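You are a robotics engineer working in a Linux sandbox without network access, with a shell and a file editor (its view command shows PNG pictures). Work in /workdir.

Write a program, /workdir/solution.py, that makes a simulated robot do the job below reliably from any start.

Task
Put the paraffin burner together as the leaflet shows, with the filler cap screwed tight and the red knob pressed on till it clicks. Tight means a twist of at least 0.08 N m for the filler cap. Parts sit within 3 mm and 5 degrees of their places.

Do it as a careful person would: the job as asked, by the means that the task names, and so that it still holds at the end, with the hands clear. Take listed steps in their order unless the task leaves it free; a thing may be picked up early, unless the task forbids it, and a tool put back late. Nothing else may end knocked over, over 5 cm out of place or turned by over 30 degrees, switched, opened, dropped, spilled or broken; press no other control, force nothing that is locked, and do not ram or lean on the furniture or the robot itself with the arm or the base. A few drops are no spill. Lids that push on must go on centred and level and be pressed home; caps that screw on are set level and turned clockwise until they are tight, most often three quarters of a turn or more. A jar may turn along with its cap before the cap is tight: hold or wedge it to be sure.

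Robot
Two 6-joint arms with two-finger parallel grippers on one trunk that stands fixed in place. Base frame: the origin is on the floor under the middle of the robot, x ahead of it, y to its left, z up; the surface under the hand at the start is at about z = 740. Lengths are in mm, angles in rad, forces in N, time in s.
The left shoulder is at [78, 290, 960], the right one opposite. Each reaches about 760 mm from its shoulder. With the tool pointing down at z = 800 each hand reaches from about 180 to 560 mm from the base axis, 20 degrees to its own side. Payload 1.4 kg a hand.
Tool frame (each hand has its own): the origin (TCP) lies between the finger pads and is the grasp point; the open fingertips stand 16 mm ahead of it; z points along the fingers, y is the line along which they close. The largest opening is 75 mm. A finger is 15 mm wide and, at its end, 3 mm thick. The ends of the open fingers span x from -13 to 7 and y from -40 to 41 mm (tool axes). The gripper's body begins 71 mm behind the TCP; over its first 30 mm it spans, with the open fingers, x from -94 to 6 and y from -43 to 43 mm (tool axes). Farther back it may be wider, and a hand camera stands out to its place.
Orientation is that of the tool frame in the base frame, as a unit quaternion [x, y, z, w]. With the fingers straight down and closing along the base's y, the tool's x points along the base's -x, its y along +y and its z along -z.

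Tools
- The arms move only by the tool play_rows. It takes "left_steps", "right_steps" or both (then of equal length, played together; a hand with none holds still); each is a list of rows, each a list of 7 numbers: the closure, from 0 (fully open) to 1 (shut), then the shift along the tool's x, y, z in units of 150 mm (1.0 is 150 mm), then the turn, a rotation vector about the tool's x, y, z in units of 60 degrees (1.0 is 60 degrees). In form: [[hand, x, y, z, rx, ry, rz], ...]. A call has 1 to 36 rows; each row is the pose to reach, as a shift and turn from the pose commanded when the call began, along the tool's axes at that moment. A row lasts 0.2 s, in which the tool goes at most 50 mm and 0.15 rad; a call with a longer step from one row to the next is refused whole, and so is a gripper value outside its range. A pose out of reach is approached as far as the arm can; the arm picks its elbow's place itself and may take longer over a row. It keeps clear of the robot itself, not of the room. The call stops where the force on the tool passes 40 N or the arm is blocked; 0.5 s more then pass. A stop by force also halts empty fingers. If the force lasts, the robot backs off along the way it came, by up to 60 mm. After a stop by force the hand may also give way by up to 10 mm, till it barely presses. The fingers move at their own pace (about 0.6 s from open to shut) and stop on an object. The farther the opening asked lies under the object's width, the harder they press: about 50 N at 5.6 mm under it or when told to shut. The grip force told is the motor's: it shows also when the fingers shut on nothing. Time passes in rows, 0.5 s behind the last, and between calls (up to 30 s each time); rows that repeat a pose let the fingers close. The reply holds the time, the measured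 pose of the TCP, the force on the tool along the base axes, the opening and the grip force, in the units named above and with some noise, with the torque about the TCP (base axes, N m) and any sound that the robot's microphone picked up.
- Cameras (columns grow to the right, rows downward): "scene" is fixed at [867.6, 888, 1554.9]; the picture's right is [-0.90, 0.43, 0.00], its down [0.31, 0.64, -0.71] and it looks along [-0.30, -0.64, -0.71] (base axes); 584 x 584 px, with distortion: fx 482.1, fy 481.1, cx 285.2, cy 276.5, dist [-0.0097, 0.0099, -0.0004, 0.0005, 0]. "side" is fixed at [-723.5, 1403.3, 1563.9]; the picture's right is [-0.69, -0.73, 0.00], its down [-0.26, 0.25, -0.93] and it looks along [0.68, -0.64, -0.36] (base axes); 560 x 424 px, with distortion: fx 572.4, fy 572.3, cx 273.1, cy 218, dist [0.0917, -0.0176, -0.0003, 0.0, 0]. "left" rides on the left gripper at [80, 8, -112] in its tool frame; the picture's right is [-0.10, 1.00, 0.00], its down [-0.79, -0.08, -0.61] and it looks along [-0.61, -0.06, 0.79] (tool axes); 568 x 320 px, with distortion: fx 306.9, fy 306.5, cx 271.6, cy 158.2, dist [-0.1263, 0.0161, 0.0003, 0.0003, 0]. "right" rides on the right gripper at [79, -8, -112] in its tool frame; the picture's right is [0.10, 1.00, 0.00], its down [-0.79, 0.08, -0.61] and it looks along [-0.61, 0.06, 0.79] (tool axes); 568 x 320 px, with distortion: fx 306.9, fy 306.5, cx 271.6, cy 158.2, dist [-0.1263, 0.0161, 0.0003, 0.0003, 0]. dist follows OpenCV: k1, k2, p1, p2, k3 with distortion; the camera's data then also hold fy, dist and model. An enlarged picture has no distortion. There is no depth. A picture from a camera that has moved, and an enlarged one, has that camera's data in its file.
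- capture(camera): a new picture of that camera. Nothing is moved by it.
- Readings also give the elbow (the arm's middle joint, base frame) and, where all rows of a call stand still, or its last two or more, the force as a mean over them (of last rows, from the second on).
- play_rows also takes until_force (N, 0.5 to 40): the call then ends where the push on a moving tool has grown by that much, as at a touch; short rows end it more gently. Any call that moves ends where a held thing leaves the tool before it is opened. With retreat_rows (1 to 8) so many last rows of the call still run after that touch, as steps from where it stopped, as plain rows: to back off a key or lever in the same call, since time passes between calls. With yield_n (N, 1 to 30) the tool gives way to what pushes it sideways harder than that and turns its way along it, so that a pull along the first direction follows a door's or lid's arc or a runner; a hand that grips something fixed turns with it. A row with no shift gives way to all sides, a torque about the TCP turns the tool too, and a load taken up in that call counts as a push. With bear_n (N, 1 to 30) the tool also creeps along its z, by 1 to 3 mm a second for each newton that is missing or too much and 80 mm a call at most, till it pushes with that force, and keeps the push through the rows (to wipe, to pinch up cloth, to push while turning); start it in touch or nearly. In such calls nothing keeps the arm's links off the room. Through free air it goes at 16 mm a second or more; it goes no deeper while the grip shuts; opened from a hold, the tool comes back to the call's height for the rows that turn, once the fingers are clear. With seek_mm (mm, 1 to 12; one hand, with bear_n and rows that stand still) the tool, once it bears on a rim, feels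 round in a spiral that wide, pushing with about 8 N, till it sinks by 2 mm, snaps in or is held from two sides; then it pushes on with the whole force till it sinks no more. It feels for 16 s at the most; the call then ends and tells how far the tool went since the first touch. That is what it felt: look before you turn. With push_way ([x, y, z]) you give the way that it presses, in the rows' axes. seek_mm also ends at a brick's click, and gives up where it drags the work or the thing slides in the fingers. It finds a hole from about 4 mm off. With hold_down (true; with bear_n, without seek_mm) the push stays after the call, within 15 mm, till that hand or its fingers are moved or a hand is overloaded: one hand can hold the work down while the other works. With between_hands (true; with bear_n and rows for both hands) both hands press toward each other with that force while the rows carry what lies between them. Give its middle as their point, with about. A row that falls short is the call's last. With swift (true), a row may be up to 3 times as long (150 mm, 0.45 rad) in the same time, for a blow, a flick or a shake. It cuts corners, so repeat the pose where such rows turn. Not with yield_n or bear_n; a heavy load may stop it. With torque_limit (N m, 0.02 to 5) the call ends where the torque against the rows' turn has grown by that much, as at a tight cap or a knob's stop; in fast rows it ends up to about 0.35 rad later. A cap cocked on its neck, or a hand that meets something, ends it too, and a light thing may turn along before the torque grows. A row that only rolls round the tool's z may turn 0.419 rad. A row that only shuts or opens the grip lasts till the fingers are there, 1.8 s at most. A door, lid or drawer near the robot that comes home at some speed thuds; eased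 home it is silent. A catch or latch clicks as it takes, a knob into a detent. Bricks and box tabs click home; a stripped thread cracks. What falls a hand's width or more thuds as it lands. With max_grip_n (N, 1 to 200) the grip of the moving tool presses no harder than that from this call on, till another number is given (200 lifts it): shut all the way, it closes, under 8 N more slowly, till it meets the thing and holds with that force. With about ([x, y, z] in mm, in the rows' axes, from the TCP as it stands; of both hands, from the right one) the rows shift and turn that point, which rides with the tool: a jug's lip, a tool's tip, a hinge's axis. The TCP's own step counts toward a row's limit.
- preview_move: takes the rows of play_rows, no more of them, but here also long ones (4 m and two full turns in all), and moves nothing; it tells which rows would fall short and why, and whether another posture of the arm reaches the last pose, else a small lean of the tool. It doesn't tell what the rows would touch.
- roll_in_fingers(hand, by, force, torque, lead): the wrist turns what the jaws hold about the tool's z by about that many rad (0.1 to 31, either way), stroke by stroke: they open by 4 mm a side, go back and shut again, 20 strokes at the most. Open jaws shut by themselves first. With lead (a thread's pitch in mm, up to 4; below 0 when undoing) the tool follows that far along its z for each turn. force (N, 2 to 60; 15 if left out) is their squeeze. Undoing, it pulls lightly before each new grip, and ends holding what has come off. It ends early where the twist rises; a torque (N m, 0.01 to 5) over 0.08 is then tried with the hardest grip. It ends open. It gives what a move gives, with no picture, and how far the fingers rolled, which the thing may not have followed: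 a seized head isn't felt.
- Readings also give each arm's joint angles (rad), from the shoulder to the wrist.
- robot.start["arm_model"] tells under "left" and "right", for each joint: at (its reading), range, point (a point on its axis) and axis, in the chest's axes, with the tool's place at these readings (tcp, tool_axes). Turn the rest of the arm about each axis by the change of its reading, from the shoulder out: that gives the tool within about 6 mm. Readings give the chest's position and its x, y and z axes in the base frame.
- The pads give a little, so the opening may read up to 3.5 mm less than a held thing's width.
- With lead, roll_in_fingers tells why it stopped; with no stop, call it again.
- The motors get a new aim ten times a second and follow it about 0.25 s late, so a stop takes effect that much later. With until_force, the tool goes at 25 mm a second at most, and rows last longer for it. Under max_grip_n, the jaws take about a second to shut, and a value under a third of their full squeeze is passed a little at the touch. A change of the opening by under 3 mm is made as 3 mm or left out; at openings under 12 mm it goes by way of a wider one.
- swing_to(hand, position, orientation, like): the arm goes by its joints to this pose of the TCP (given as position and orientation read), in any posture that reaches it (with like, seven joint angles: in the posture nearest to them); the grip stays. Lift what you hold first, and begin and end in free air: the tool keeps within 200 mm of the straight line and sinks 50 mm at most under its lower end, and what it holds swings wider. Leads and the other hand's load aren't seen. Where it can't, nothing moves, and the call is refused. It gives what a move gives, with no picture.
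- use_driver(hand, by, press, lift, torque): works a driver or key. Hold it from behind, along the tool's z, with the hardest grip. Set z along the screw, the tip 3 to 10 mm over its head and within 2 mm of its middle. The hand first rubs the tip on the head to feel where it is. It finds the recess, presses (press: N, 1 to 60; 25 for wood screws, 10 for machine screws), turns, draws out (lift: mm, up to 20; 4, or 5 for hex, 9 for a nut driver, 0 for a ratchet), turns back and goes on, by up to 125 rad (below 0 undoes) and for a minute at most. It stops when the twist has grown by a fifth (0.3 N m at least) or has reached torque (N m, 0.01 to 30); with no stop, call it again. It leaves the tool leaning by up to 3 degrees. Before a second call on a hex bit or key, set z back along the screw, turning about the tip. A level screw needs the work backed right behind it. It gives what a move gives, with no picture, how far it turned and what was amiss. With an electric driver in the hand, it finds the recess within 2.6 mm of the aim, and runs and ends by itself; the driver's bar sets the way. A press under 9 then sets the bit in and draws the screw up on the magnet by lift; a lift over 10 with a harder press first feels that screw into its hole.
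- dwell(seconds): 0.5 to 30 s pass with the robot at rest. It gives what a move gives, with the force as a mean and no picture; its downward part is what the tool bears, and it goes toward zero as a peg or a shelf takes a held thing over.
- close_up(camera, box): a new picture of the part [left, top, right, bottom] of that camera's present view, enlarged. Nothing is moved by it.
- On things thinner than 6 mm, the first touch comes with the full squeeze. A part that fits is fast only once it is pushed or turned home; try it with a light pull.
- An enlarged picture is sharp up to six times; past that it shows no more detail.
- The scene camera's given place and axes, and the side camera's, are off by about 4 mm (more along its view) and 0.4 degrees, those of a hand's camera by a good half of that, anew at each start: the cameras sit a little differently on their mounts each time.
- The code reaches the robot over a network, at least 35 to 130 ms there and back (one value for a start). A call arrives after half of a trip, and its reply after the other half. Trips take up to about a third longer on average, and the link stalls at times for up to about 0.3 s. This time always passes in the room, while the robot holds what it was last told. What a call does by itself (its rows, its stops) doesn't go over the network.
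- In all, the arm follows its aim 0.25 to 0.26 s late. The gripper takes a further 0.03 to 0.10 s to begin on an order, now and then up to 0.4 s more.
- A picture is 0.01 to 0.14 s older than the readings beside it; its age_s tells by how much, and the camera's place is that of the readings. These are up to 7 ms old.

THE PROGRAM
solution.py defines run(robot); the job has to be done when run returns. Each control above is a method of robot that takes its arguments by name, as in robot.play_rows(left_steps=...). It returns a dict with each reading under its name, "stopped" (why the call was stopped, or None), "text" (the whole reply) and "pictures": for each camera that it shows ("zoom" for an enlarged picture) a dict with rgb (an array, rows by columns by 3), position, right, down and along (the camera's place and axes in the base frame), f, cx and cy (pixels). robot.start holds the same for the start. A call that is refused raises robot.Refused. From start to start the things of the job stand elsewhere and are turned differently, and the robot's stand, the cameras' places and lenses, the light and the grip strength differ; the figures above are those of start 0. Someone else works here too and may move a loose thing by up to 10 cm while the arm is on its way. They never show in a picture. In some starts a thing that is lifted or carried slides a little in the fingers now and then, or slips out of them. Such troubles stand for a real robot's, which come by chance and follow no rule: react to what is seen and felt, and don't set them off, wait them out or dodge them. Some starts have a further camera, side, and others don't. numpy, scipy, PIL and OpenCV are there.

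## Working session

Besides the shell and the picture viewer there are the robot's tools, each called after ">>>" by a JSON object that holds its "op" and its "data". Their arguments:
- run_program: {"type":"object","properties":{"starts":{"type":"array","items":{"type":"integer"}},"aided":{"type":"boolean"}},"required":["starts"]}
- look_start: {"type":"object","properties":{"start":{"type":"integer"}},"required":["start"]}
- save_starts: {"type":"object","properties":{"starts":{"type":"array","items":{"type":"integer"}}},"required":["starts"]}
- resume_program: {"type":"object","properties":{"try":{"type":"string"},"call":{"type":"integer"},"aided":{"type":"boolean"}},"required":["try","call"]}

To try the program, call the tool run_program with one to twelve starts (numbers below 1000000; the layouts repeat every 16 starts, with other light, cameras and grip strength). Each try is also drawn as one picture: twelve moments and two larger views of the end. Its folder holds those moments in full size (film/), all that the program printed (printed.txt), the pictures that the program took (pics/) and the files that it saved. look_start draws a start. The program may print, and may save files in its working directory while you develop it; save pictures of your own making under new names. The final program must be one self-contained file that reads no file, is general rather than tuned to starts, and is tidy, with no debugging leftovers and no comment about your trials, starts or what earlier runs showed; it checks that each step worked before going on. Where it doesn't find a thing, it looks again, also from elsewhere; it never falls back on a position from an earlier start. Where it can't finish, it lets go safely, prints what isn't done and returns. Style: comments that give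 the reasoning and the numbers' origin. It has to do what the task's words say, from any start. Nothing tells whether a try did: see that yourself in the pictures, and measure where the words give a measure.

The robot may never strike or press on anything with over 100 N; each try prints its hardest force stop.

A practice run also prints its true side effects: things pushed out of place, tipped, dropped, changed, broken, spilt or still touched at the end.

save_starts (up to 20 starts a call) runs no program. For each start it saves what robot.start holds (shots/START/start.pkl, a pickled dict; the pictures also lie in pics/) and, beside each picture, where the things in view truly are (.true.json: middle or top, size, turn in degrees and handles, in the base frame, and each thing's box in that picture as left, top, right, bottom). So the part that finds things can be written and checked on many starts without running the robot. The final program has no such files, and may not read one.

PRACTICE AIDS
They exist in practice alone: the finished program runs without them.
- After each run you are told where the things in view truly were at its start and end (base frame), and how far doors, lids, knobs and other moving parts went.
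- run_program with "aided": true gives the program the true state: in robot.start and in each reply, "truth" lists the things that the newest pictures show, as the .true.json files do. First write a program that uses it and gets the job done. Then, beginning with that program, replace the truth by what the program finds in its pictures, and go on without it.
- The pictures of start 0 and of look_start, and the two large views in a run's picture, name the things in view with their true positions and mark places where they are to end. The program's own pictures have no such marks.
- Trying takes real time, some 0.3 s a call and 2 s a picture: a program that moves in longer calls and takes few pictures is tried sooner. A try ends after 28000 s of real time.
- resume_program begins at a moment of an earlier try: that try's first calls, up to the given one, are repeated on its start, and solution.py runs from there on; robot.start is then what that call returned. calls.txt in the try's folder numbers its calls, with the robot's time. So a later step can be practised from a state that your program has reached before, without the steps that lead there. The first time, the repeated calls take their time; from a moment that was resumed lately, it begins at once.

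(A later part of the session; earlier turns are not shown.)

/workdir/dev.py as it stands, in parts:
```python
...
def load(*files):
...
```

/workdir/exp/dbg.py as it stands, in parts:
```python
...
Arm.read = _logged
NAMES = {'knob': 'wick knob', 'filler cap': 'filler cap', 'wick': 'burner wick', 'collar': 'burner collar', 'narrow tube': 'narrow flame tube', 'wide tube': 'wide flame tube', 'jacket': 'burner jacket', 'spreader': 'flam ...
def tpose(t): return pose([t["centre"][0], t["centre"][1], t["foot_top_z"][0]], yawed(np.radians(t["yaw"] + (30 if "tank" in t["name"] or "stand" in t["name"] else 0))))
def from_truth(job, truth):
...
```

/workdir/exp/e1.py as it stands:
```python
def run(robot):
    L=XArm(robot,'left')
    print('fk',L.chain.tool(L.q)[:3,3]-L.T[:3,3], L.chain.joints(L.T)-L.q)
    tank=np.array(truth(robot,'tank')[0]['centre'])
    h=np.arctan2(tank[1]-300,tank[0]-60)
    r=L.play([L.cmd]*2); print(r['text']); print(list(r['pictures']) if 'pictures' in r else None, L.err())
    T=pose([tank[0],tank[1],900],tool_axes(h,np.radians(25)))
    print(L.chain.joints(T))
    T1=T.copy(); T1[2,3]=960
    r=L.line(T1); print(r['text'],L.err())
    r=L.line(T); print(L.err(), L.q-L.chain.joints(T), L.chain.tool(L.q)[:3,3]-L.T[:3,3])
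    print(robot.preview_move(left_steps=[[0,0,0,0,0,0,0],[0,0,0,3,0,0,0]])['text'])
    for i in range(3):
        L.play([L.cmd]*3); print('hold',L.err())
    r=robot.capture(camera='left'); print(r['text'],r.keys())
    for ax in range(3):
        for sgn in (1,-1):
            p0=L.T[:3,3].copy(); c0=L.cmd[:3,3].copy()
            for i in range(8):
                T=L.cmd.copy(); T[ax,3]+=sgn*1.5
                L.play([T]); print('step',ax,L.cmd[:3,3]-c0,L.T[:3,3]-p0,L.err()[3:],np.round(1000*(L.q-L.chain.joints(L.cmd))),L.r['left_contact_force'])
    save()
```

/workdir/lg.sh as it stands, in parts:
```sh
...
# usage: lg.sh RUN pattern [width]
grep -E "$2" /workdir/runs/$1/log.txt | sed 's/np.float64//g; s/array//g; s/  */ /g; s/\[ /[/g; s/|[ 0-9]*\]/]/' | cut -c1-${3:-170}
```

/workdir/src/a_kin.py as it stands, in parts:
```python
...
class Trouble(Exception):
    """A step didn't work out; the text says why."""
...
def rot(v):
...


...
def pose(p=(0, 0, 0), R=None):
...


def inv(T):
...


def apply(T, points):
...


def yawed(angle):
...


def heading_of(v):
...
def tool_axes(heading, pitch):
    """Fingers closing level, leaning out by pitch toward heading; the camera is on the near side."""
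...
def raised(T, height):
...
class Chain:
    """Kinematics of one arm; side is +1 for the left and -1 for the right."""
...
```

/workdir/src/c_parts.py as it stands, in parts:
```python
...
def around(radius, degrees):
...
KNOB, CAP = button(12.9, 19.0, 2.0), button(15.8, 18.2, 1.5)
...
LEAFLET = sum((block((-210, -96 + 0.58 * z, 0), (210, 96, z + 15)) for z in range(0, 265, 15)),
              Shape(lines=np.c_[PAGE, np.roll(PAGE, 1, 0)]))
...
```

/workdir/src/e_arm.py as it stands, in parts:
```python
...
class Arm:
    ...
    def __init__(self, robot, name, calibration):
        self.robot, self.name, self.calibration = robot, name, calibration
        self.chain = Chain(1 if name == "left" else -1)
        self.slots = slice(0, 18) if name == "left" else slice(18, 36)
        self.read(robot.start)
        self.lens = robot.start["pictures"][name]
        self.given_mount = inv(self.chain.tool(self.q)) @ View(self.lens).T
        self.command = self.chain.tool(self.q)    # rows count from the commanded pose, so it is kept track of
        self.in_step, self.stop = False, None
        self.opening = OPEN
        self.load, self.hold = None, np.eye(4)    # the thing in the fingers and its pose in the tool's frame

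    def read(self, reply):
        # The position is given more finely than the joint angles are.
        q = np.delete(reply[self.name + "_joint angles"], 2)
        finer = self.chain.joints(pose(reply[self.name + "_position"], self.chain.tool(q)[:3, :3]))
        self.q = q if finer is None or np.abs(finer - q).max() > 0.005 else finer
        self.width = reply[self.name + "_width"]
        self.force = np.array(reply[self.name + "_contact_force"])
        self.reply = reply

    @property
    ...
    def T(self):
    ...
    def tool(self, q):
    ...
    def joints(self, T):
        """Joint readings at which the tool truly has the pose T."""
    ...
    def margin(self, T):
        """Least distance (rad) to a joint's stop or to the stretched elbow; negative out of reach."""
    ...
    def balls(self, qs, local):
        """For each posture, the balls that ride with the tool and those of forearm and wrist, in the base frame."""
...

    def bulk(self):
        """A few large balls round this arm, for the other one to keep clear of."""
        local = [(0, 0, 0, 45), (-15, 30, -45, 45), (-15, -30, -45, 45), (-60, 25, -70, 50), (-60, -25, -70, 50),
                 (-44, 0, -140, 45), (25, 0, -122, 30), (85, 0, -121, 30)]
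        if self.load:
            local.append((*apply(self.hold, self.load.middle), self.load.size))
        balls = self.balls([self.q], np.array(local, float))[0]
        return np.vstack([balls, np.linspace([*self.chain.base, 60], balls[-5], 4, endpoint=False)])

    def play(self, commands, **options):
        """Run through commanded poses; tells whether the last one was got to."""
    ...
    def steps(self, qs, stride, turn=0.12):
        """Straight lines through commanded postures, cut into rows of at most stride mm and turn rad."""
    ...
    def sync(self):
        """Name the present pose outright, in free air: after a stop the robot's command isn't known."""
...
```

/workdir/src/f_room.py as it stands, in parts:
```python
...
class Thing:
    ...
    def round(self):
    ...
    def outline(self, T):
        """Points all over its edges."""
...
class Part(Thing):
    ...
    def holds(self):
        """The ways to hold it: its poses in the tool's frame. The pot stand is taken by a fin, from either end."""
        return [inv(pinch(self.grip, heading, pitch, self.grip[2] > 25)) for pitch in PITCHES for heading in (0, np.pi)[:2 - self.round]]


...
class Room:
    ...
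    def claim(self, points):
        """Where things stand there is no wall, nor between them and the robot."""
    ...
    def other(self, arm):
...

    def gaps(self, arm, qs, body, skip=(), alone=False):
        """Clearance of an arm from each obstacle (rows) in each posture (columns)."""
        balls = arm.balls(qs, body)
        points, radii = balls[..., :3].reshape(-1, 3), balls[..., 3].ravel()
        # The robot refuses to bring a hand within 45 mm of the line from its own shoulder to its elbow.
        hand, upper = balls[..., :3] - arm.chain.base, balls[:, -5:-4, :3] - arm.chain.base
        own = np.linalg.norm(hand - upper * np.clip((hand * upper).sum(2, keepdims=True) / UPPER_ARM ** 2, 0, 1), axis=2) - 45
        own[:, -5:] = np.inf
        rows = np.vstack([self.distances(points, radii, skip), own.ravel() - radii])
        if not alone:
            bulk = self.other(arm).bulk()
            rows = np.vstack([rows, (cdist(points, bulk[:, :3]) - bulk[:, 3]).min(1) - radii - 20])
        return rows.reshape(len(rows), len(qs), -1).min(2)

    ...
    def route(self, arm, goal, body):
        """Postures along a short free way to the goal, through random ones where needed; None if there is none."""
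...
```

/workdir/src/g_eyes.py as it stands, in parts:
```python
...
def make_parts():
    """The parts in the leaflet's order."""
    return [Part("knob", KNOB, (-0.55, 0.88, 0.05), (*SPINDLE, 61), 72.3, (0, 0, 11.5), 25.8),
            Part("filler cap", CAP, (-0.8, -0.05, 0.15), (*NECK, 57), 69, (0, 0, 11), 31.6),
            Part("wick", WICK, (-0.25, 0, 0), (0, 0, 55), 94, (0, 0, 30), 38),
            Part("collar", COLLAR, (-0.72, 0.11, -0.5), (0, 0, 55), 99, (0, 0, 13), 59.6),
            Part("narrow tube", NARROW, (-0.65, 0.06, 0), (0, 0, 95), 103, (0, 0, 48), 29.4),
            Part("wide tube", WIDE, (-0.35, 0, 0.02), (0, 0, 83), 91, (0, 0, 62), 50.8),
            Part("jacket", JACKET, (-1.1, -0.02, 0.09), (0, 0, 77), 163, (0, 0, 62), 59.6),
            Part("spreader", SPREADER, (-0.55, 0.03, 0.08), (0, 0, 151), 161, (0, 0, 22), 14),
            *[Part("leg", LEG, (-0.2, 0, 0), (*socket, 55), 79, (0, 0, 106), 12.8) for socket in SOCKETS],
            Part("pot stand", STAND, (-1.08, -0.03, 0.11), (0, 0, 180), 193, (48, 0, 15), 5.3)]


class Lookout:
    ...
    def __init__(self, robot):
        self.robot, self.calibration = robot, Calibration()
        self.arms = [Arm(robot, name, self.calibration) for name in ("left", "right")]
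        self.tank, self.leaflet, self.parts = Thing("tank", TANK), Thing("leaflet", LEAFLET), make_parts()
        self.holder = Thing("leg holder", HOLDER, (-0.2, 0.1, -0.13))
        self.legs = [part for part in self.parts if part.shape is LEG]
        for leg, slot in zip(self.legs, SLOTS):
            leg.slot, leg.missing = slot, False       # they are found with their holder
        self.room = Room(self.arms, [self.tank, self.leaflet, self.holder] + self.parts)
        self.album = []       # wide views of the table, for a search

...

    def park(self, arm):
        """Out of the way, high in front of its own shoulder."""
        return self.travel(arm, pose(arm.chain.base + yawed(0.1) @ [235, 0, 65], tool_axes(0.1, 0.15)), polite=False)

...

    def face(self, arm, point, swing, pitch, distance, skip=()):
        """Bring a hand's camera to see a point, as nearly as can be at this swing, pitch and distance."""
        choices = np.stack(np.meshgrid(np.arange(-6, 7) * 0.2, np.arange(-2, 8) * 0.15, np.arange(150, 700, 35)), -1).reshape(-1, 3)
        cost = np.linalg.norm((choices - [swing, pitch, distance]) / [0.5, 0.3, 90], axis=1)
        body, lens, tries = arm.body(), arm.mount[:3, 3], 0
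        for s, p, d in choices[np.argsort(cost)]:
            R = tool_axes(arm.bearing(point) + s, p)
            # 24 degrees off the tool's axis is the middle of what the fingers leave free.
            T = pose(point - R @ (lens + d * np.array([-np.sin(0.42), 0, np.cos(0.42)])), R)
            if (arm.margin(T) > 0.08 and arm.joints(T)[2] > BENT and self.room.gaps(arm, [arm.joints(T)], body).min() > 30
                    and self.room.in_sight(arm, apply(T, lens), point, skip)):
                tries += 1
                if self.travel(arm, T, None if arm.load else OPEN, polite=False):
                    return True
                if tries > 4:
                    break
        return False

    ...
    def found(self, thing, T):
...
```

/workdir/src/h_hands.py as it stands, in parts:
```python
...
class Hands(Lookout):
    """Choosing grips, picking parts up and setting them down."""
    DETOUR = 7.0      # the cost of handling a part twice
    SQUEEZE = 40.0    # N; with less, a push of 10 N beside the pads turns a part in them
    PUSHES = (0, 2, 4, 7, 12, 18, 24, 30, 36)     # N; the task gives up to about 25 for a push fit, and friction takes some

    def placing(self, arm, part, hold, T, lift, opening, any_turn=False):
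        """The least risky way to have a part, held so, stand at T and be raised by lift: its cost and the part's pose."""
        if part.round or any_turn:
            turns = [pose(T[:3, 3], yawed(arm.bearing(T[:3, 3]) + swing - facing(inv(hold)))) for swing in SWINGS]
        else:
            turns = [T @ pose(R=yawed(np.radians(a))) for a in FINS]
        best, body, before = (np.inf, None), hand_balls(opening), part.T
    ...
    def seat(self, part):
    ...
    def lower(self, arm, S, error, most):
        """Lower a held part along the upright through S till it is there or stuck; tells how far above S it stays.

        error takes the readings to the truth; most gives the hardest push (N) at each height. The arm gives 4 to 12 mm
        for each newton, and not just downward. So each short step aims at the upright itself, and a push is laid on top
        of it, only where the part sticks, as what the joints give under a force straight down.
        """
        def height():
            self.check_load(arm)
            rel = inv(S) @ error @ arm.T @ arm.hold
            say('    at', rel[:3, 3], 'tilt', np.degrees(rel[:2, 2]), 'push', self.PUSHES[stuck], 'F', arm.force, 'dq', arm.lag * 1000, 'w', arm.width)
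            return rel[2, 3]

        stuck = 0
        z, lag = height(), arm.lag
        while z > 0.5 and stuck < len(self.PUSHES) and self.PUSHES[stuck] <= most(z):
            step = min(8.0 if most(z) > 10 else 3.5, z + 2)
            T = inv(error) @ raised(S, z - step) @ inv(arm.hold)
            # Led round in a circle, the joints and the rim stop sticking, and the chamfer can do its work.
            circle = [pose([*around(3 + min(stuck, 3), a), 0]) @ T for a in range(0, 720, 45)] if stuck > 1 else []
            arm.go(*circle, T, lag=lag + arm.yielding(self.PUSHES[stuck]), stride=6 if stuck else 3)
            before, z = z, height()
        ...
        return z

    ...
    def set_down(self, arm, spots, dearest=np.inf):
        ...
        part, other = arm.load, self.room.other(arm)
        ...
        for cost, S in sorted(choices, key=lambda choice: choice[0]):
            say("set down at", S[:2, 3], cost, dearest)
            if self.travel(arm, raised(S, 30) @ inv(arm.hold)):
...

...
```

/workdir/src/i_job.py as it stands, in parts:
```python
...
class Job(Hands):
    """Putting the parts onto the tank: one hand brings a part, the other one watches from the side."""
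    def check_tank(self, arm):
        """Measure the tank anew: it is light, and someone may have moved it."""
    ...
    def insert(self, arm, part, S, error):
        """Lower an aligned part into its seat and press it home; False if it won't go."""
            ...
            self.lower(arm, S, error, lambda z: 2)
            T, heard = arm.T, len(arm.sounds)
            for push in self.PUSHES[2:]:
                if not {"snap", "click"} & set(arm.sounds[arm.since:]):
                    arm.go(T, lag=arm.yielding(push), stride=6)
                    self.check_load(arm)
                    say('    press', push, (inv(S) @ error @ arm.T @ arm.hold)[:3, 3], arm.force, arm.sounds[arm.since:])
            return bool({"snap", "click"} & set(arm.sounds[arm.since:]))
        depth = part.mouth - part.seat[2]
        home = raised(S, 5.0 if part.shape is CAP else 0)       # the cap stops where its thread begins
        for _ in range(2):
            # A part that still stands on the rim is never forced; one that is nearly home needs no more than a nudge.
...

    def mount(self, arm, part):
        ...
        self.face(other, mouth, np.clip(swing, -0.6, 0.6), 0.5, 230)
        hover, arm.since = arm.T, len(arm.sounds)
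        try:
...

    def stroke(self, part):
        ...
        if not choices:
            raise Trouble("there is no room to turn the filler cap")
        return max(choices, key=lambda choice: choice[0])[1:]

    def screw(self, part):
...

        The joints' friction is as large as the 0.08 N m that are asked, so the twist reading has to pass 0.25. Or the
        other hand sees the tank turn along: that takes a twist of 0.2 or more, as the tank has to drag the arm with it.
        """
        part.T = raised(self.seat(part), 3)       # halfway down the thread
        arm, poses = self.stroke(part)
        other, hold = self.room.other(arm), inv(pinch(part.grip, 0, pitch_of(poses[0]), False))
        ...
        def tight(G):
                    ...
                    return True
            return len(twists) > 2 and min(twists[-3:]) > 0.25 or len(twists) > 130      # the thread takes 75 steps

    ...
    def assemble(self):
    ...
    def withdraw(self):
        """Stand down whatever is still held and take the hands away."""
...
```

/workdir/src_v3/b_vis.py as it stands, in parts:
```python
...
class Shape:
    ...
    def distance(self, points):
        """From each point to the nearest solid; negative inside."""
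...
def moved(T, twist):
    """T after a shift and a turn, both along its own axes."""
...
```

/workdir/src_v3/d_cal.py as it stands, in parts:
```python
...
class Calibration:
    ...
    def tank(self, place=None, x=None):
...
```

```bash
cd /workdir; python3 - <<'E'
def sub(path, old, new):
    s=open(path).read(); assert old in s, (path, old[:60]); open(path,'w').write(s.replace(old,new,1))
sub('src/e_arm.py','''        self.read(robot.start)
''','''        self.clicked = False
        self.read(robot.start)
''')
sub('src/e_arm.py','''        self.reply = reply
''','''        self.reply, self.clicked = reply, self.clicked or "snap" in reply["text"] or "click" in reply["text"]
''')
sub('src/i_job.py','''            T, heard = arm.T, len(arm.sounds)
            for push in self.PUSHES[2:]:
                if not {"snap", "click"} & set(arm.sounds[arm.since:]):
''','''            T = arm.T
            for push in self.PUSHES[3:]:
                if not arm.clicked:
''')
sub('src/i_job.py','''arm.force, arm.sounds[arm.since:])
            return bool({"snap", "click"} & set(arm.sounds[arm.since:]))
        depth = part.mouth - part.seat[2]
        home = raised(S, 5.0 if part.shape is CAP else 0)       # the cap stops where its thread begins
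''','''arm.force)
            return arm.clicked
        thread = 5.0 if part.shape is CAP else 0      # the cap stops where its thread begins
        home, depth = raised(S, thread), part.mouth - part.seat[2] - thread
''')
sub('src/i_job.py','hover, arm.since = arm.T, len(arm.sounds)','hover, arm.clicked = arm.T, False')
sub('src/i_job.py','''        part.T = raised(self.seat(part), 3)       # halfway down the thread
''','''        self.check_tank(max(self.arms, key=lambda arm: np.linalg.norm(arm.T[:3, 3] - part.T[:3, 3])))
        part.T, part.missing = raised(self.seat(part), 3), False      # halfway down the thread
''')
sub('src/i_job.py','self.check_tank(max(self.arms, key=lambda arm: np.linalg.norm(arm.T[:3, 3] - part.T[:3, 3])))','self.check_tank(max(self.arms, key=lambda arm: np.linalg.norm(arm.T[:3, 3] - self.seat(part)[:3, 3])))')
sub('src/i_job.py','return len(twists) > 2 and min(twists[-3:]) > 0.25 or','return len(twists) > 1 and min(twists[-2:]) > 0.2 or')
sub('src/i_job.py','has to pass 0.25.','has to pass 0.2.')
sub('src/h_hands.py','PUSHES = (0, 2, 4,','PUSHES = (0, 0, 2, 4,')
sub('src/h_hands.py','step = min(8.0 if most(z) > 10 else 3.5, z + 2)','step = min(8.0 if most(z) > 10 else 3.5, z + 2) + 3 * (stuck == 1)')
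sub('src/h_hands.py','around(3 + min(stuck, 3), a)','around(2 + min(stuck, 4), a)')
E
cat > exp/fake.py <<'E'
# kinematic dry run on the saved layouts: no vision, no contact
import sys, pickle, time, glob
src=''.join(open(f).read() for f in sorted(glob.glob('/workdir/src/*.py')))
exec(compile(src,'lib','exec'),globals())
np.set_printoptions(precision=1,suppress=True,linewidth=200)
DBG={}; OUT=[]; VERB=len(sys.argv)>2
def say(*a):
    if VERB and not a[0].startswith((' ','grasp','width')): print(*a)
    if a[0]=='plan': OUT.append('\n  %-11s %4.1f %s%3.0f %s'%(a[1],a[2],a[3][0],a[4],'' if a[5]=='direct' else '(direct %.0f)'%a[-1]))
    if a[0]=='set down at': OUT.append(' ->%s'%a[1].round())
    if a[0]=='screw': OUT.append(' screw %s%.0f/%d'%(a[1][0],a[2],a[3]))
    if a[0]=='TROUBLE': OUT.append(' !%s'%a[2])
def note(*a): pass
NAMES = {'knob': 'wick knob', 'filler cap': 'filler cap', 'wick': 'burner wick', 'collar': 'burner collar', 'narrow tube': 'narrow flame tube', 'wide tube': 'wide flame tube', 'jacket': 'burner jacket', 'spreader': 'flame spreader', 'leg': 'burner leg', 'pot stand': 'pot stand', 'tank': 'paraffin burner tank', 'leg holder': 'leg holder'}
def tpose(t): return pose([t["centre"][0], t["centre"][1], t["foot_top_z"][0]], yawed(np.radians(t["yaw"] + (30 if "tank" in t["name"] or "stand" in t["name"] else 0))))
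class Robot:
    Refused=type('R',(Exception,),{})
    def __init__(s,n):
        s.start=pickle.load(open(f'/workdir/shots/{n}/start.pkl','rb')); s.r=dict(s.start); s.ch={'left':Chain(1),'right':Chain(-1)}; s.t=0
        s.q={k:np.delete(s.start[k+'_joint angles'],2) for k in s.ch}; s.grab={'left':0,'right':0}
    def out(s,k):
        s.r[k+'_joint angles']=np.insert(s.q[k],2,0); s.r[k+'_position']=s.ch[k].tool(s.q[k])[:3,3]; s.r['text']='snap'; s.r[k+'_moment']=[0,0,0.3 if s.t>1e9 else 0]; return dict(s.r)
    def play_rows(s,**kw):
        k='left' if 'left_steps' in kw else 'right'; row=np.array(kw[k+'_steps'][-1]); s.t+=.2*len(kw[k+'_steps'])+.6
        s.q[k]=s.ch[k].joints(moved(s.ch[k].tool(s.q[k]),row[1:]*np.repeat([150,np.pi/3],3)))
        s.r[k+'_width']=max(75*(1-row[0]),s.grab[k] if row[0]==1 else 0); return s.out(k)
    def swing_to(s,hand,**kw): return s.out(hand)
rng=np.random.default_rng(1)
class Fake(Job):
    def look(s,*a,**k): return None
    def calibrate(s): s.tank.T=s.true['paraffin burner tank']; s.tank.missing=False; s.room.claim(s.tank.outline(s.tank.T)); [s.park(a) for a in s.arms]
    def sight_tank(s,arm): return True
    def search(s):
        for t in [s.holder]+s.parts:
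            if t.missing: s.found(t,s.true[NAMES[t.name]])
        c=s.tank.T[:3,3]; h=heading_of(c)-0.22
        s.leaflet.T=pose([*(around(np.hypot(*c[:2])+250,np.degrees(h))),740],yawed(h-np.pi/2))
    def measure(s,arm,thing,T,reach,turn=0): s.robot.grab[arm.name]=thing.width; return pose(np.r_[rng.normal(0,.7,2),0])@T
    def review(s,*a): pass
    def sight_load(s,*a): pass
    def sight(s,*a): return np.eye(4)
    def anchored(s,*a): return None
    def inspect(s,part): part.T=None; return None
    def take(s,arm,part,hold):
        Job.take(s,arm,part,hold); g=apply(arm.hold,part.grip); arm.hold=pose(g+rng.normal(0,1.5,3)*[1,0,1])@pose(R=rot([0,rng.normal(0,.02),0]))@pose(-g)@arm.hold
L=pickle.load(open('/workdir/layouts.pkl','rb'))
for n in map(int,sys.argv[1].split(',')):
    t0=time.time(); job=Fake(Robot(n)); job.true={t['name']:tpose(t) for t in L[n]}; OUT.clear()
    _p=print
    if not VERB: print=lambda *a:None
    job.assemble(); job.withdraw(); print=_p
    print('== layout',n,'done' if job.parts[-1].done else 'FAILED','cpu %.0f s, robot %.0f s'%(time.time()-t0,job.robot.t),' |'.join(' '.join(l.split()) for l in ''.join(OUT).split('\n')),flush=True)
E
export OMP_NUM_THREADS=1 OPENBLAS_NUM_THREADS=1; (timeout 560 python3 exp/fake.py 0,2,4,6,8,10,12,14 > v/f0.txt 2>&1 &  timeout 560 python3 exp/fake.py 1,3,5,7,9,11,13,15 > v/f1.txt 2>&1; wait); cat v/f0.txt v/f1.txt
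```

```text
== layout 0 done cpu 112 s, robot 1358 s  |knob 5.6 l 0 |filler cap 7.4 l 10 screw l0/25 |wick 4.4 l 20 |collar 7.8 l 20 |narrow tube 8.2 l 52 |wide tube 3.5 l 20 |jacket 13.0 r 68 !there is no way to bring the jacket to its place !there is no way to bring the jacket to its place ->[350. 160.] |jacket 4.7 l 20 |spreader 22.4 l 28 |leg 4.6 l 36 !there is no way to the leg |leg 7.4 l 44 !there is no way to the leg |leg 10.7 l 52 !there is no way to the leg |leg 12.0 r 10 (direct 13) ->[350. -50.] |leg 6.7 l 52 !there is no way to the leg |leg 3.3 l 20 |leg 6.5 l 52 !there is no way to the leg |leg 6.9 r 52 |leg 7.9 l 60 !there is no way to the leg |leg 8.2 r 60 !there is no way to bring the leg to its place !there is no way to bring the leg to its place ->[350. 70.] |leg 4.9 l 10 |pot stand 12.3 l 20
== layout 2 done cpu 82 s, robot 1323 s  |knob 6.4 l 10 |filler cap 8.5 l 20 screw l0/25 |wick 14.6 r 10 (direct 18) ->[380. 40.] |wick 4.0 l 10 |collar 7.0 l 10 |narrow tube 12.3 r 28 (direct 14) ->[350. 10.] |narrow tube 3.0 l 10 |wide tube 3.6 l 20 |jacket 5.3 l 20 |spreader 17.1 l 10 |leg 4.2 l 28 |leg 4.5 l 36 |leg 5.3 l 44 !there is no way to the leg |leg 8.4 l 52 !there is no way to the leg |leg 11.3 r 10 (direct 12) ->[320. 10.] |leg 6.9 l 10 |pot stand 10.1 l 10
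== layout 4 FAILED cpu 38 s, robot 473 s  |knob 5.4 l 0 |filler cap 7.9 l 10 screw l10/23 |wick 3.9 l 0 |collar inf l-25 !no hand can bring the collar to its place |collar inf l-25 !no hand can bring the collar to its place |collar inf l-25 !no hand can bring the collar to its place |collar inf l-25 !no hand can bring the collar to its place |collar inf l-25 !no hand can bring the collar to its place |collar inf l-25 !no hand can bring the collar to its place |collar inf l-25 !no hand can bring the collar to its place |collar inf l-25 !no hand can bring the collar to its place |collar inf l-25 !no hand can bring the collar to its place
== layout 6 done cpu 70 s, robot 1178 s  |knob 7.3 l 20 |filler cap 7.0 l 0 screw l0/25 |wick 4.5 l 20 |collar 7.9 l 20 |narrow tube 5.3 l 44 |wide tube 4.0 l 28 |jacket 5.2 l 28 |spreader 22.4 l 28 |leg 6.7 l 52 |leg 7.9 r 60 |leg 12.3 r 36 (direct inf) ->[380. 100.] |leg 3.2 l 20 |pot stand 12.2 l 20
== layout 8 FAILED cpu 18 s, robot 460 s  |knob 8.7 l 28 |filler cap 7.2 l 0 screw l0/25 |wick 6.8 r 44 |collar inf l-25 !no hand can bring the collar to its place |collar inf l-25 !no hand can bring the collar to its place |collar inf l-25 !no hand can bring the collar to its place |collar inf l-25 !no hand can bring the collar to its place |collar inf l-25 !no hand can bring the collar to its place |collar inf l-25 !no hand can bring the collar to its place |collar inf l-25 !no hand can bring the collar to its place |collar inf l-25 !no hand can bring the collar to its place |collar inf l-25 !no hand can bring the collar to its place
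== layout 10 done cpu 63 s, robot 1264 s  |knob 7.3 l 10 |filler cap 7.7 l 10 screw l0/25 |wick 4.0 l 10 |collar 6.8 l 0 |narrow tube 3.1 l 10 |wide tube 3.5 l 20 |jacket 15.9 r 44 (direct inf) ->[350. 100.] |jacket 4.7 l 20 |spreader 40.0 r 28 (direct inf) ->[350. 100.] |spreader 16.6 l 10 |leg 4.6 l 28 |leg 5.3 l 44 |leg 6.5 l 52 |pot stand 10.0 l 10
== layout 12 done cpu 49 s, robot 1084 s  |knob 7.6 l 28 |filler cap 7.1 l 0 screw l0/25 |wick 8.4 r 52 |collar 8.5 l 28 |narrow tube 8.6 r 52 |wide tube 5.6 l 44 |jacket 8.0 l 52 |spreader 20.0 l 20 |leg 5.4 l 44 !there is no way to the leg |leg 7.4 l 36 !there is no way to the leg |leg 10.6 l 52 |leg 5.3 r 44 |leg 8.0 r 60 |pot stand 12.0 l 20
== layout 14 done cpu 86 s, robot 1267 s  |knob 7.8 l 20 |filler cap 6.6 l 0 screw l0/25 |wick 4.3 l 20 |collar 7.0 l 10 |narrow tube 3.0 l 10 |wide tube 3.5 l 20 |jacket 16.4 r 60 (direct inf) ->[380. 70.] |jacket 4.7 l 20 |spreader 25.6 l 44 !there is no way to the spreader |spreader 27.9 l 52 |leg 5.3 l 44 |leg 6.5 l 52 |leg 7.8 l 60 |pot stand 14.2 l 28
== layout 1 FAILED cpu 51 s, robot 749 s  |knob 7.6 l 28 |filler cap 7.2 l 0 screw l0/25 |wick 5.5 l 36 |collar 6.4 l 0 |narrow tube 4.4 l 36 !there is no way to the narrow tube |narrow tube 6.1 r 44 !there is no way to bring the narrow tube to its place !there is no way to bring the narrow tube to its place ->[350. -20.] |narrow tube 4.9 l 10 |wide tube inf l-25 !no hand can bring the wide tube to its place |wide tube inf l-25 !no hand can bring the wide tube to its place |wide tube inf l-25 !no hand can bring the wide tube to its place |wide tube inf l-25 !no hand can bring the wide tube to its place |wide tube inf l-25 !no hand can bring the wide tube to its place |wide tube inf l-25 !no hand can bring the wide tube to its place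 |wide tube inf l-25 !no hand can bring the wide tube to its place |wide tube inf l-25 !no hand can bring the wide tube to its place |wide tube inf l-25 !no hand can bring the wide tube to its place
```

```bash
cd /workdir; python3 - <<'E'
s=open('exp/fake.py').read()
s=s.replace("    def review(s,*a): pass\n","""    def review(s,*a): pass
    def travel(s,arm,goal,opening=None,polite=True):
        ok=Job.travel(s,arm,goal,opening,polite)
        if not ok and polite and VERB:
            names=['fence','floor','trunk']+[t.name for t in s.room.things if t.T is not None]+['own','other']
            body=arm.body() if opening is None else np.vstack([arm.body(),arm.body(opening)])
            print('NOWAY',arm.name,'margin %.2f'%arm.margin(goal),goal[:3,3],'other at',s.room.other(arm).T[:3,3])
            for tag,q in (('from',arm.q),('to',arm.joints(goal))):
                g=s.room.gaps(arm,[q],body)[:,0]; print('   ',tag,[(n,round(x)) for n,x in zip(names,g) if x<45])
        return ok
""")
s=s.replace("if VERB and not a[0].startswith((' ','grasp','width')): print(*a)","if VERB and not a[0].startswith((' ','grasp','width')): print(*[round(float(x),1) if isinstance(x,float) else x for x in a],flush=True)\n    if a[0]=='TROUBLE' and sum('!' in o for o in OUT[-6:])>2 and 'no hand' in str(a[2]): raise SystemExit")
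s=s.replace("    job.assemble(); job.withdraw(); print=_p","    try: job.assemble(); job.withdraw()\n    except SystemExit: pass\n    print=_p")
open('exp/fake.py','w').write(s)
E
export OMP_NUM_THREADS=1 OPENBLAS_NUM_THREADS=1; (timeout 300 python3 exp/fake.py 0,4 v > v/f0.txt 2>&1 &  timeout 200 python3 exp/fake.py 8,1,3 v > v/f1.txt 2>&1; wait); cat v/f0.txt v/f1.txt | grep -vE "^At the|^TROUBLE|^== " | cut -c1-200
```

```text
plan knob 5.6 left 0.0 direct takes 3.0 mounts 2.7 direct 5.6
plan filler cap 7.4 left 10.0 direct takes 3.5 mounts 3.7 direct 7.4
screw left 0.0 25
plan wick 4.4 left 20.0 direct takes 1.1 mounts 3.0 direct 4.4
plan collar 7.8 left 20.0 direct takes 2.8 mounts 3.9 direct 7.8
plan narrow tube 8.2 left 52.0 direct takes 0.8 mounts 2.3 direct 8.2
plan wide tube 3.5 left 20.0 direct takes 0.7 mounts 2.7 direct 3.5
plan jacket 13.0 right 68.0 direct takes 2.1 mounts 3.3 direct 13.0
NOWAY right margin 0.30 [501.9 238.7 985.8] other at [ 293.8  323.8 1024.8]
    from [('floor', 22)]
    to [('tank', 19), ('leaflet', 41), ('other', 38)]
NOWAY right margin 0.30 [501.9 238.7 985.8] other at [ 293.8  323.8 1024.8]
    from [('floor', 22)]
    to [('tank', 19), ('leaflet', 41), ('other', 38)]
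set down at [350. 160.] 16.9 18.3
plan jacket 4.7 left 20.0 direct takes 1.4 mounts 3.3 direct 4.7
plan spreader 22.4 left 28.0 direct takes 4.9 mounts 11.4 direct 22.4
plan leg 4.6 left 36.0 direct takes 0.9 mounts 2.6 direct 4.6
NOWAY left margin 0.32 [ 336.5 -215.1  910.1] other at [ 293.8 -276.6 1025.2]
    from []
    to [('leg', 20), ('leg', 40), ('other', -57)]
plan leg 7.4 left 44.0 direct takes 1.0 mounts 2.6 direct 7.4
NOWAY left margin 0.51 [ 334.6 -211.7  908.1] other at [ 293.8 -276.6 1025.2]
    from [('other', 32)]
    to [('leg', 21), ('leg', 41), ('other', -47)]
plan leg 10.7 left 52.0 direct takes 1.0 mounts 2.6 direct 10.7
NOWAY left margin 0.64 [ 332.  -208.3  905.9] other at [ 293.8 -276.6 1025.2]
    from [('other', 32)]
    to [('leg', 22), ('leg', 41), ('other', -30)]
plan leg 12.0 right 10.0 relay takes 1.0 mounts 2.6 direct 12.7
set down at [350. -50.] 11.0 inf
plan leg 6.7 left 52.0 direct takes 0.7 mounts 2.6 direct 6.7
NOWAY left margin 0.48 [ 338.6 -256.1  905.9] other at [ 293.8 -276.6 1025.2]
    from [('trunk', 40)]
    to [('leg', 22), ('leg', 41), ('other', -59)]
plan leg 3.3 left 20.0 direct takes 0.7 mounts 2.6 direct 3.3
plan leg 6.5 left 52.0 direct takes 0.9 mounts 2.5 direct 6.5
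NOWAY left margin 0.48 [ 336.9 -255.7  905.9] other at [ 293.8 -276.6 1025.2]
    from []
    to [('leg', 22), ('leg', 40), ('other', -59)]
plan leg 6.9 right 52.0 direct takes 0.9 mounts 2.5 direct 6.9
plan leg 7.9 left 60.0 direct takes 1.0 mounts 2.2 direct 7.9
NOWAY left margin 0.42 [ 344.2 -303.1  903.5] other at [ 293.8 -276.6 1025.2]
    from []
    to [('leg', 24), ('other', -65)]
plan leg 8.2 right 60.0 direct takes 1.0 mounts 2.2 direct 8.2
NOWAY right margin 0.28 [433.6 267.8 945.1] other at [ 293.8  323.8 1024.8]
    from [('leg holder', 24)]
    to [('tank', 26), ('other', -4)]
NOWAY right margin 0.28 [433.6 267.8 945.1] other at [ 293.8  323.8 1024.8]
    from [('leg holder', 24)]
    to [('tank', 26), ('other', -4)]
set down at [350.  70.] 11.3 16.2
plan leg 4.9 left 10.0 direct takes 0.7 mounts 2.2 direct 4.9
plan pot stand 12.3 left 20.0 direct takes 6.3 mounts 5.9 direct 12.3
plan knob 5.4 left 0.0 direct takes 2.8 mounts 2.6 direct 5.4
plan filler cap 7.9 left 10.0 direct takes 4.0 mounts 3.9 direct 7.9
screw left 10.0 23
plan wick 3.9 left 0.0 direct takes 0.9 mounts 3.0 direct 3.9
plan collar inf left -25.0 direct takes inf mounts 3.6 direct inf
plan collar inf left -25.0 direct takes inf mounts 3.6 direct inf
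plan collar inf left -25.0 direct takes inf mounts 3.6 direct inf
plan collar inf left -25.0 direct takes inf mounts 3.6 direct inf
plan knob 8.7 left 28.0 direct takes 3.2 mounts 3.7 direct 8.7
plan filler cap 7.2 left 0.0 direct takes 3.1 mounts 3.8 direct 7.2
screw left 0.0 25
plan wick 6.8 right 44.0 direct takes 1.3 mounts 3.4 direct 6.8
plan collar inf left -25.0 direct takes inf mounts 4.4 direct inf
plan collar inf left -25.0 direct takes inf mounts 4.4 direct inf
plan collar inf left -25.0 direct takes inf mounts 4.4 direct inf
plan collar inf left -25.0 direct takes inf mounts 4.4 direct inf
plan knob 7.6 left 28.0 direct takes 3.6 mounts 2.8 direct 7.6
plan filler cap 7.2 left 0.0 direct takes 3.5 mounts 3.5 direct 7.2
screw left 0.0 25
plan wick 5.5 left 36.0 direct takes 0.9 mounts 3.0 direct 5.5
plan collar 6.4 left 0.0 direct takes 2.8 mounts 3.6 direct 6.4
plan narrow tube 4.4 left 36.0 direct takes 0.7 mounts 2.2 direct 4.4
NOWAY left margin 0.41 [ 380.3 -193.4  842.1] other at [ 294.1 -276.4 1025.3]
    from []
    to [('narrow tube', 26), ('other', 24)]
plan narrow tube 6.1 right 44.0 direct takes 0.7 mounts 2.2 direct 6.1
NOWAY right margin 0.24 [432.2 213.8 911.9] other at [ 293.4  323.8 1024.6]
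    from [('floor', 24), ('leg', 40)]
    to [('tank', 19), ('leaflet', 40), ('other', 38)]
NOWAY right margin 0.24 [432.2 213.8 911.9] other at [ 293.4  323.8 1024.6]
    from [('floor', 24), ('leg', 40)]
    to [('tank', 19), ('leaflet', 40), ('other', 38)]
set down at [350.  70.] 11.0 14.6
plan narrow tube 4.9 left 10.0 direct takes 0.7 mounts 2.2 direct 4.9
plan wide tube inf left -25.0 direct takes inf mounts 2.5 direct inf
plan wide tube inf left -25.0 direct takes inf mounts 2.5 direct inf
plan wide tube inf left -25.0 direct takes inf mounts 2.5 direct inf
plan wide tube inf left -25.0 direct takes inf mounts 2.5 direct inf
plan knob 7.2 left 0.0 direct takes 3.5 mounts 2.7 direct 7.2
plan filler cap 8.2 left -12.0 direct takes 4.2 mounts 3.5 direct 8.2
screw left 0.0 25
plan wick 4.5 left 20.0 direct takes 1.2 mounts 3.0 direct 4.5
plan collar 8.1 left -12.0 direct takes 3.4 mounts 3.6 direct 8.1
plan narrow tube 8.8 left 60.0 direct takes 2.4 mounts 2.2 direct 8.8
plan wide tube 3.3 left 10.0 direct takes 0.9 mounts 2.4 direct 3.3
plan jacket 4.4 left 10.0 direct takes 1.4 mounts 3.0 direct 4.4
plan spreader 13.4 left 0.0 direct takes 4.7 mounts 8.7 direct 13.4
plan spreader 13.4 left 0.0 direct takes 4.7 mounts 8.7 direct 13.4
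```

```bash
cd /workdir; tail -5 v/f1.txt; python3 - <<'E'
import pickle
L=pickle.load(open('/workdir/layouts.pkl','rb'))
for n in (4,8,1,3):
    print(n,[(t['name'].split()[-1][:4],int(t['centre'][0]),int(t['centre'][1])) for t in L[n]])
E
```

```text
plan jacket 4.4 left 10.0 direct takes 1.4 mounts 3.0 direct 4.4
plan spreader 13.4 left 0.0 direct takes 4.7 mounts 8.7 direct 13.4
At the spreader: the spreader isn't where it was.
TROUBLE spreader the spreader isn't where it was
plan spreader 13.4 left 0.0 direct takes 4.7 mounts 8.7 direct 13.4
4 [('tank', 454, 192), ('wick', 277, 138), ('coll', 656, 152), ('tube', 463, 42), ('tube', 598, 242), ('jack', 646, -56), ('spre', 306, -86), ('leg', 567, -169), ('leg', 540, -211), ('leg', 513, -253), ('stan', 477, 500), ('cap', 316, 231), ('knob', 403, 358), ('hold', 540, -211)]
8 [('tank', 531, 112), ('wick', 607, -133), ('coll', 715, -237), ('tube', 611, -300), ('tube', 370, 276), ('jack', 483, -71), ('spre', 257, -188), ('leg', 473, -205), ('leg', 462, -254), ('leg', 452, -303), ('stan', 548, 536), ('cap', 367, 38), ('knob', 377, 344), ('hold', 462, -254)]
1 [('tank', 436, 219), ('wick', 482, -118), ('coll', 329, -26), ('tube', 392, -211), ('tube', 627, 216), ('jack', 629, -431), ('spre', 756, -305), ('leg', 442, -326), ('leg', 466, -370), ('leg', 491, -414), ('stan', 653, 494), ('cap', 430, -1), ('knob', 528, -56), ('hold', 466, -370)]
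3 [('tank', 303, 526), ('wick', 594, 398), ('coll', 196, 275), ('tube', 752, 389), ('tube', 7, 533), ('jack', 477, 395), ('spre', 395, 37), ('leg', 549, 200), ('leg', 581, 162), ('leg', 613, 123), ('stan', 102, 791), ('cap', 87, 459), ('knob', 243, 380), ('hold', 581, 162), ('leaf', 540, 669)]
```

```bash
cd /workdir; python3 - <<'E'
import glob,json,pickle
L=pickle.load(open('layouts.pkl','rb'))
for n in range(16):
    out=None
    for f in glob.glob(f'shots/{n}/**/*.true.json',recursive=True):
        d=json.load(open(f)); d=d if isinstance(d,list) else d.get('things',d.get('truth'))
        for t in d:
            if 'leaf' in t['name']: out=t
    tank=L[n][0]['centre']
    print(n,tank[:2],out and (out['centre'],out['yaw'],out['size']))
E
grep -H "\] leaflet" runs/01[0-5]*/log.txt | sed 's/np.float64//g; s/array//g' | cut -c1-100 | awk '{print}' | head -30
```

```text
0 [503.0, 240.0] None
1 [436.0, 219.0] None
2 [503.0, 260.0] None
3 [303.0, 526.0] ([540.0, 669.0, 873.0], -41.0, [420.0, 193.0, 265.0])
4 [454.0, 192.0] None
5 [574.0, 258.0] None
6 [570.0, 270.0] None
7 [571.0, 139.0] None
8 [531.0, 112.0] None
9 [568.0, 281.0] None
10 [495.0, 324.0] None
11 [525.0, 197.0] None
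12 [551.0, 160.0] None
13 [534.0, 136.0] None
14 [517.0, 268.0] None
15 [539.0, 186.0] None
runs/014_start32/log.txt:[  117| 139] leaflet [((0.26), 0.48, ([775., 147.])), ((0.19), 0.32, ([965.
runs/014_start33/log.txt:[  117| 122] leaflet [((0.33), 0.35, ([836.,  17.])), ((0.25), 0.24, ([275.
runs/014_start35/log.txt:[  117| 127] leaflet [((0.32), 0.49, ([530., 672.])), ((0.29), 0.05, ([-74.
runs/014_start37/log.txt:[  118| 128] leaflet [((0.35), 0.45, ([848., 233.])), ((0.24), 0.29, ([854.
runs/014_start41/log.txt:[  147| 184] leaflet [((0.33), 0.49, ([828., 342.])), ((0.2), 0.34, ([1147.
runs/014_start43/log.txt:[  150| 169] leaflet [((0.33), 0.46, ([790.,  79.])), ((0.22), 0.34, ([ 897
runs/015_start32/log.txt:[  116| 118] leaflet [((0.26), 0.47, ([775., 147.])), ((0.18), 0.34, ([964.
runs/015_start34/log.txt:[  116| 110] leaflet [((0.37), 0.55, ([783., 308.])), ((0.23), 0.19, ([853.
runs/015_start39/log.txt:[  113| 103] leaflet [((0.33), 0.41, ([852., 144.])), ((0.25), 0.21, ([1038
runs/015_start42/log.txt:[  120| 114] leaflet [((0.32), 0.41, ([798., 150.])), ((0.24), 0.29, ([205.
```

```bash
cd /workdir; python3 - <<'E'
def sub(path, old, new):
    s=open(path).read(); assert old in s, (path, old[:60]); open(path,'w').write(s.replace(old,new,1))
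sub('exp/fake.py',"""        s.leaflet.T=pose([*(around(np.hypot(*c[:2])+250,np.degrees(h))),740],yawed(h-np.pi/2))
""","""        for r in range(800,1000,10):
            s.leaflet.T=pose([*(around(r,np.degrees(h))),740],yawed(h-np.pi/2))
            if all(LEAFLET.distance(apply(inv(s.leaflet.T),t.outline(t.T))).min()>35 for t in [s.tank,s.holder]+s.parts if t.T is not None): break
""")
sub('exp/fake.py',"""    def search(s):
""","""    def search(s):
        if s.leaflet.T is not None: raise SystemExit
""")
sub('src/e_arm.py','''    def bulk(self):
''','''    def bulk(self, q):
''')
sub('src/e_arm.py','balls = self.balls([self.q], np.array(local, float))[0]','balls = self.balls([q], np.array(local, float))[0]')
sub('src/f_room.py','''    def gaps(self, arm, qs, body, skip=(), alone=False):
        """Clearance of an arm from each obstacle (rows) in each posture (columns)."""''','''    def gaps(self, arm, qs, body, skip=(), alone=False, other_q=None):
        """Clearance of an arm from each obstacle (rows; the other arm's is the last) in each posture (columns)."""''')
sub('src/f_room.py','bulk = self.other(arm).bulk()','bulk = self.other(arm).bulk(self.other(arm).q if other_q is None else other_q)')
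s=open('src/g_eyes.py').read()
a=s.index('    def park('); b=s.index('    def face(')
s=s[:a]+'''    def park(self, arm, room_left=lambda q: 99):
        """Out of the way, high by its own shoulder: ahead of it, or as far to its side as leaves the other arm room."""
        headings = arm.chain.side * np.array([0.1, 0.5, 0.9, 1.3])
        places = [pose(arm.chain.base + yawed(h) @ [out, 0, up], tool_axes(h, pitch))
                  for h in headings for out, up, pitch in ((235, 65, 0.15), (215, 130, 0.4))]
        places = [T for T in places if self.room.gaps(arm, [arm.joints(T)], arm.body()).min() > self.room.CLEARANCE]
        places.sort(key=lambda T: -min(room_left(arm.joints(T)), 70))
        return any(self.travel(arm, T, polite=False) for T in places[:3])

    def travel(self, arm, goal, opening=None, polite=True):
        """Go to a pose by a free way; the other arm makes room if need be. False if there is no way."""
        if arm.margin(goal) < 0.01:
            return False
        other, q = self.room.other(arm), arm.joints(goal)
        body = arm.body() if opening is None else np.vstack([arm.body(), arm.body(opening)])

        def room_left(other_q):
            return self.room.gaps(arm, [q], body, other_q=other_q)[-1, 0]
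        for last_try in (not polite or bool(other.load), True):
            arm.sync()
            way = self.room.route(arm, goal, body) if room_left(other.q) > (10 if last_try else 40) else None
            if way:
                arm.opening = arm.opening if opening is None else opening
                if arm.play(arm.steps(way, 30.0)):
                    return True
                if arm.stop != "out of reach":
                    raise Trouble("the %s arm was stopped on its way: %s" % (arm.name, arm.stop))
            if last_try:
                return False
            self.park(other, room_left)

'''+s[b:]
open('src/g_eyes.py','w').write(s)
E
export OMP_NUM_THREADS=1 OPENBLAS_NUM_THREADS=1; (timeout 560 python3 exp/fake.py 0,4,8,6,2,12 > v/f0.txt 2>&1 &  timeout 560 python3 exp/fake.py 1,3,5,7,9,11,13,15 > v/f1.txt 2>&1; wait); cat v/f0.txt v/f1.txt | sed 's/there is no way to/NW/g' | cut -c1-700
```

```text
== layout 0 FAILED cpu 85 s, robot 823 s  |knob 5.6 l 0 |filler cap 7.4 l 10 screw l0/25 |wick 4.4 l 20 |collar 7.8 l 20 |narrow tube 8.2 l 52 |wide tube 3.5 l 20 |jacket 13.0 r 68 |spreader 22.4 l 28 !NW bring the spreader to its place !NW bring the spreader to its place !NW bring the spreader to its place !NW bring the spreader to its place !NW bring the spreader to its place !NW bring the spreader to its place !NW bring the spreader to its place !NW bring the spreader to its place !NW bring the spreader to its place
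== layout 4 done cpu 51 s, robot 1099 s  |knob 5.4 l 0 |filler cap 7.9 l 10 screw l10/23 |wick 3.9 l 0 |collar 11.5 l 44 |narrow tube 2.9 l 10 |wide tube 3.7 l 20 |jacket 8.1 r 52 |spreader 16.2 l 10 |leg 5.5 r 44 |leg 7.9 l 60 |leg 4.7 r 36 |pot stand 10.6 l 10
== layout 8 done cpu 43 s, robot 1065 s  |knob 8.7 l 28 |filler cap 7.2 l 0 screw l0/25 |wick 6.8 r 44 |collar 11.0 r 44 |narrow tube 6.0 r 44 |wide tube 3.9 l 28 |jacket 5.2 l 28 |spreader 19.9 l 20 |leg 6.7 l 52 |leg 4.5 r 36 |leg 6.5 r 52 |pot stand 12.1 l 20
== layout 6 done cpu 58 s, robot 1200 s  |knob 7.3 l 20 |filler cap 7.0 l 0 screw l0/25 |wick 4.5 l 20 |collar 7.9 l 20 |narrow tube 5.3 l 44 |wide tube 4.0 l 28 |jacket 5.2 l 28 |spreader 22.4 l 28 |leg 6.7 l 52 |leg 7.9 r 60 |leg 12.3 r 36 (direct inf) ->[380. 100.] |leg 3.2 l 20 |pot stand 12.2 l 20
== layout 2 done cpu 90 s, robot 1297 s  |knob 6.4 l 10 |filler cap 8.5 l 20 screw l0/25 |wick 14.6 r 10 (direct 18) ->[380. 40.] |wick 4.0 l 10 |collar 7.0 l 10 |narrow tube 12.3 r 28 (direct 14) ->[350. 10.] |narrow tube 3.0 l 10 |wide tube 3.6 l 20 |jacket 5.3 l 20 |spreader 17.1 l 10 |leg 4.2 l 28 |leg 4.5 l 36 |leg 5.3 l 44 |pot stand 10.1 l 10
== layout 12 done cpu 42 s, robot 1105 s  |knob 7.6 l 28 |filler cap 7.1 l 0 screw l0/25 |wick 8.4 r 52 |collar 8.5 l 28 |narrow tube 8.6 r 52 |wide tube 5.6 l 44 |jacket 8.0 l 52 |spreader 20.0 l 20 |leg 5.4 l 44 |leg 5.3 r 44 |leg 8.0 r 60 |pot stand 12.0 l 20
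== layout 1 done cpu 56 s, robot 1194 s  |knob 7.6 l 28 |filler cap 7.2 l 0 screw l0/25 |wick 5.5 l 36 |collar 6.4 l 0 |narrow tube 4.4 l 36 |wide tube 4.0 l 28 |jacket 8.4 r 52 |spreader 27.9 r 52 |leg 11.2 l 68 |leg 4.6 r 36 |leg 5.5 r 44 |pot stand 14.3 l 28
== layout 3 FAILED cpu 139 s, robot 720 s  |knob 7.2 l 0 |filler cap 8.2 l-12 screw l0/25 |wick 4.5 l 20 |collar 8.1 l-12 |narrow tube 8.9 l 60 |wide tube 3.3 l 10 |jacket 4.4 l 10 |spreader 13.4 l 0 !the spreader isn't where it was
== layout 5 FAILED cpu 28 s, robot 749 s  |knob 6.8 l 20 |filler cap 9.4 l 28 screw l28/9 |wick 6.4 l 44 |collar 23.7 r 44 (direct inf) ->[380. 40.] |collar 7.8 l 20 |narrow tube 3.4 l 20 |wide tube 4.0 l 28 |jacket inf l-25 !no hand can bring the jacket to its place |jacket inf l-25 !no hand can bring the jacket to its place |jacket inf l-25 !no hand can bring the jacket to its place |jacket inf l-25
== layout 7 done cpu 46 s, robot 1142 s  |knob 7.9 l 28 |filler cap 9.4 l 28 screw l28/13 |wick 8.2 r 52 |collar 10.3 l 44 |narrow tube 7.8 r 52 |wide tube 4.4 l 28 |jacket 9.5 r 60 |spreader 22.4 l 28 |leg 5.5 l 44 |leg 5.8 l 44 |leg 5.3 r 44 |pot stand 12.7 l 20
== layout 9 FAILED cpu 21 s, robot 483 s  |knob 6.9 l 20 |filler cap 7.4 l 10 screw l0/25 |wick 4.4 l 20 |collar inf l-25 !no hand can bring the collar to its place |collar inf l-25 !no hand can bring the collar to its place |collar inf l-25 !no hand can bring the collar to its place |collar inf l-25
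Traceback (most recent call last):
  File "/workdir/exp/fake.py", line 64, in <module>
    try: job.assemble(); job.withdraw()
         ~~~~~~~~~~~~^^
  File "lib", line 1817, in assemble
  File "/workdir/exp/fake.py", line 37, in search
    if t.missing: s.found(t,s.true[NAMES[t.name]])
                            ~~~~~~^^^^^^^^^^^^^^^
KeyError: 'leg holder'
```

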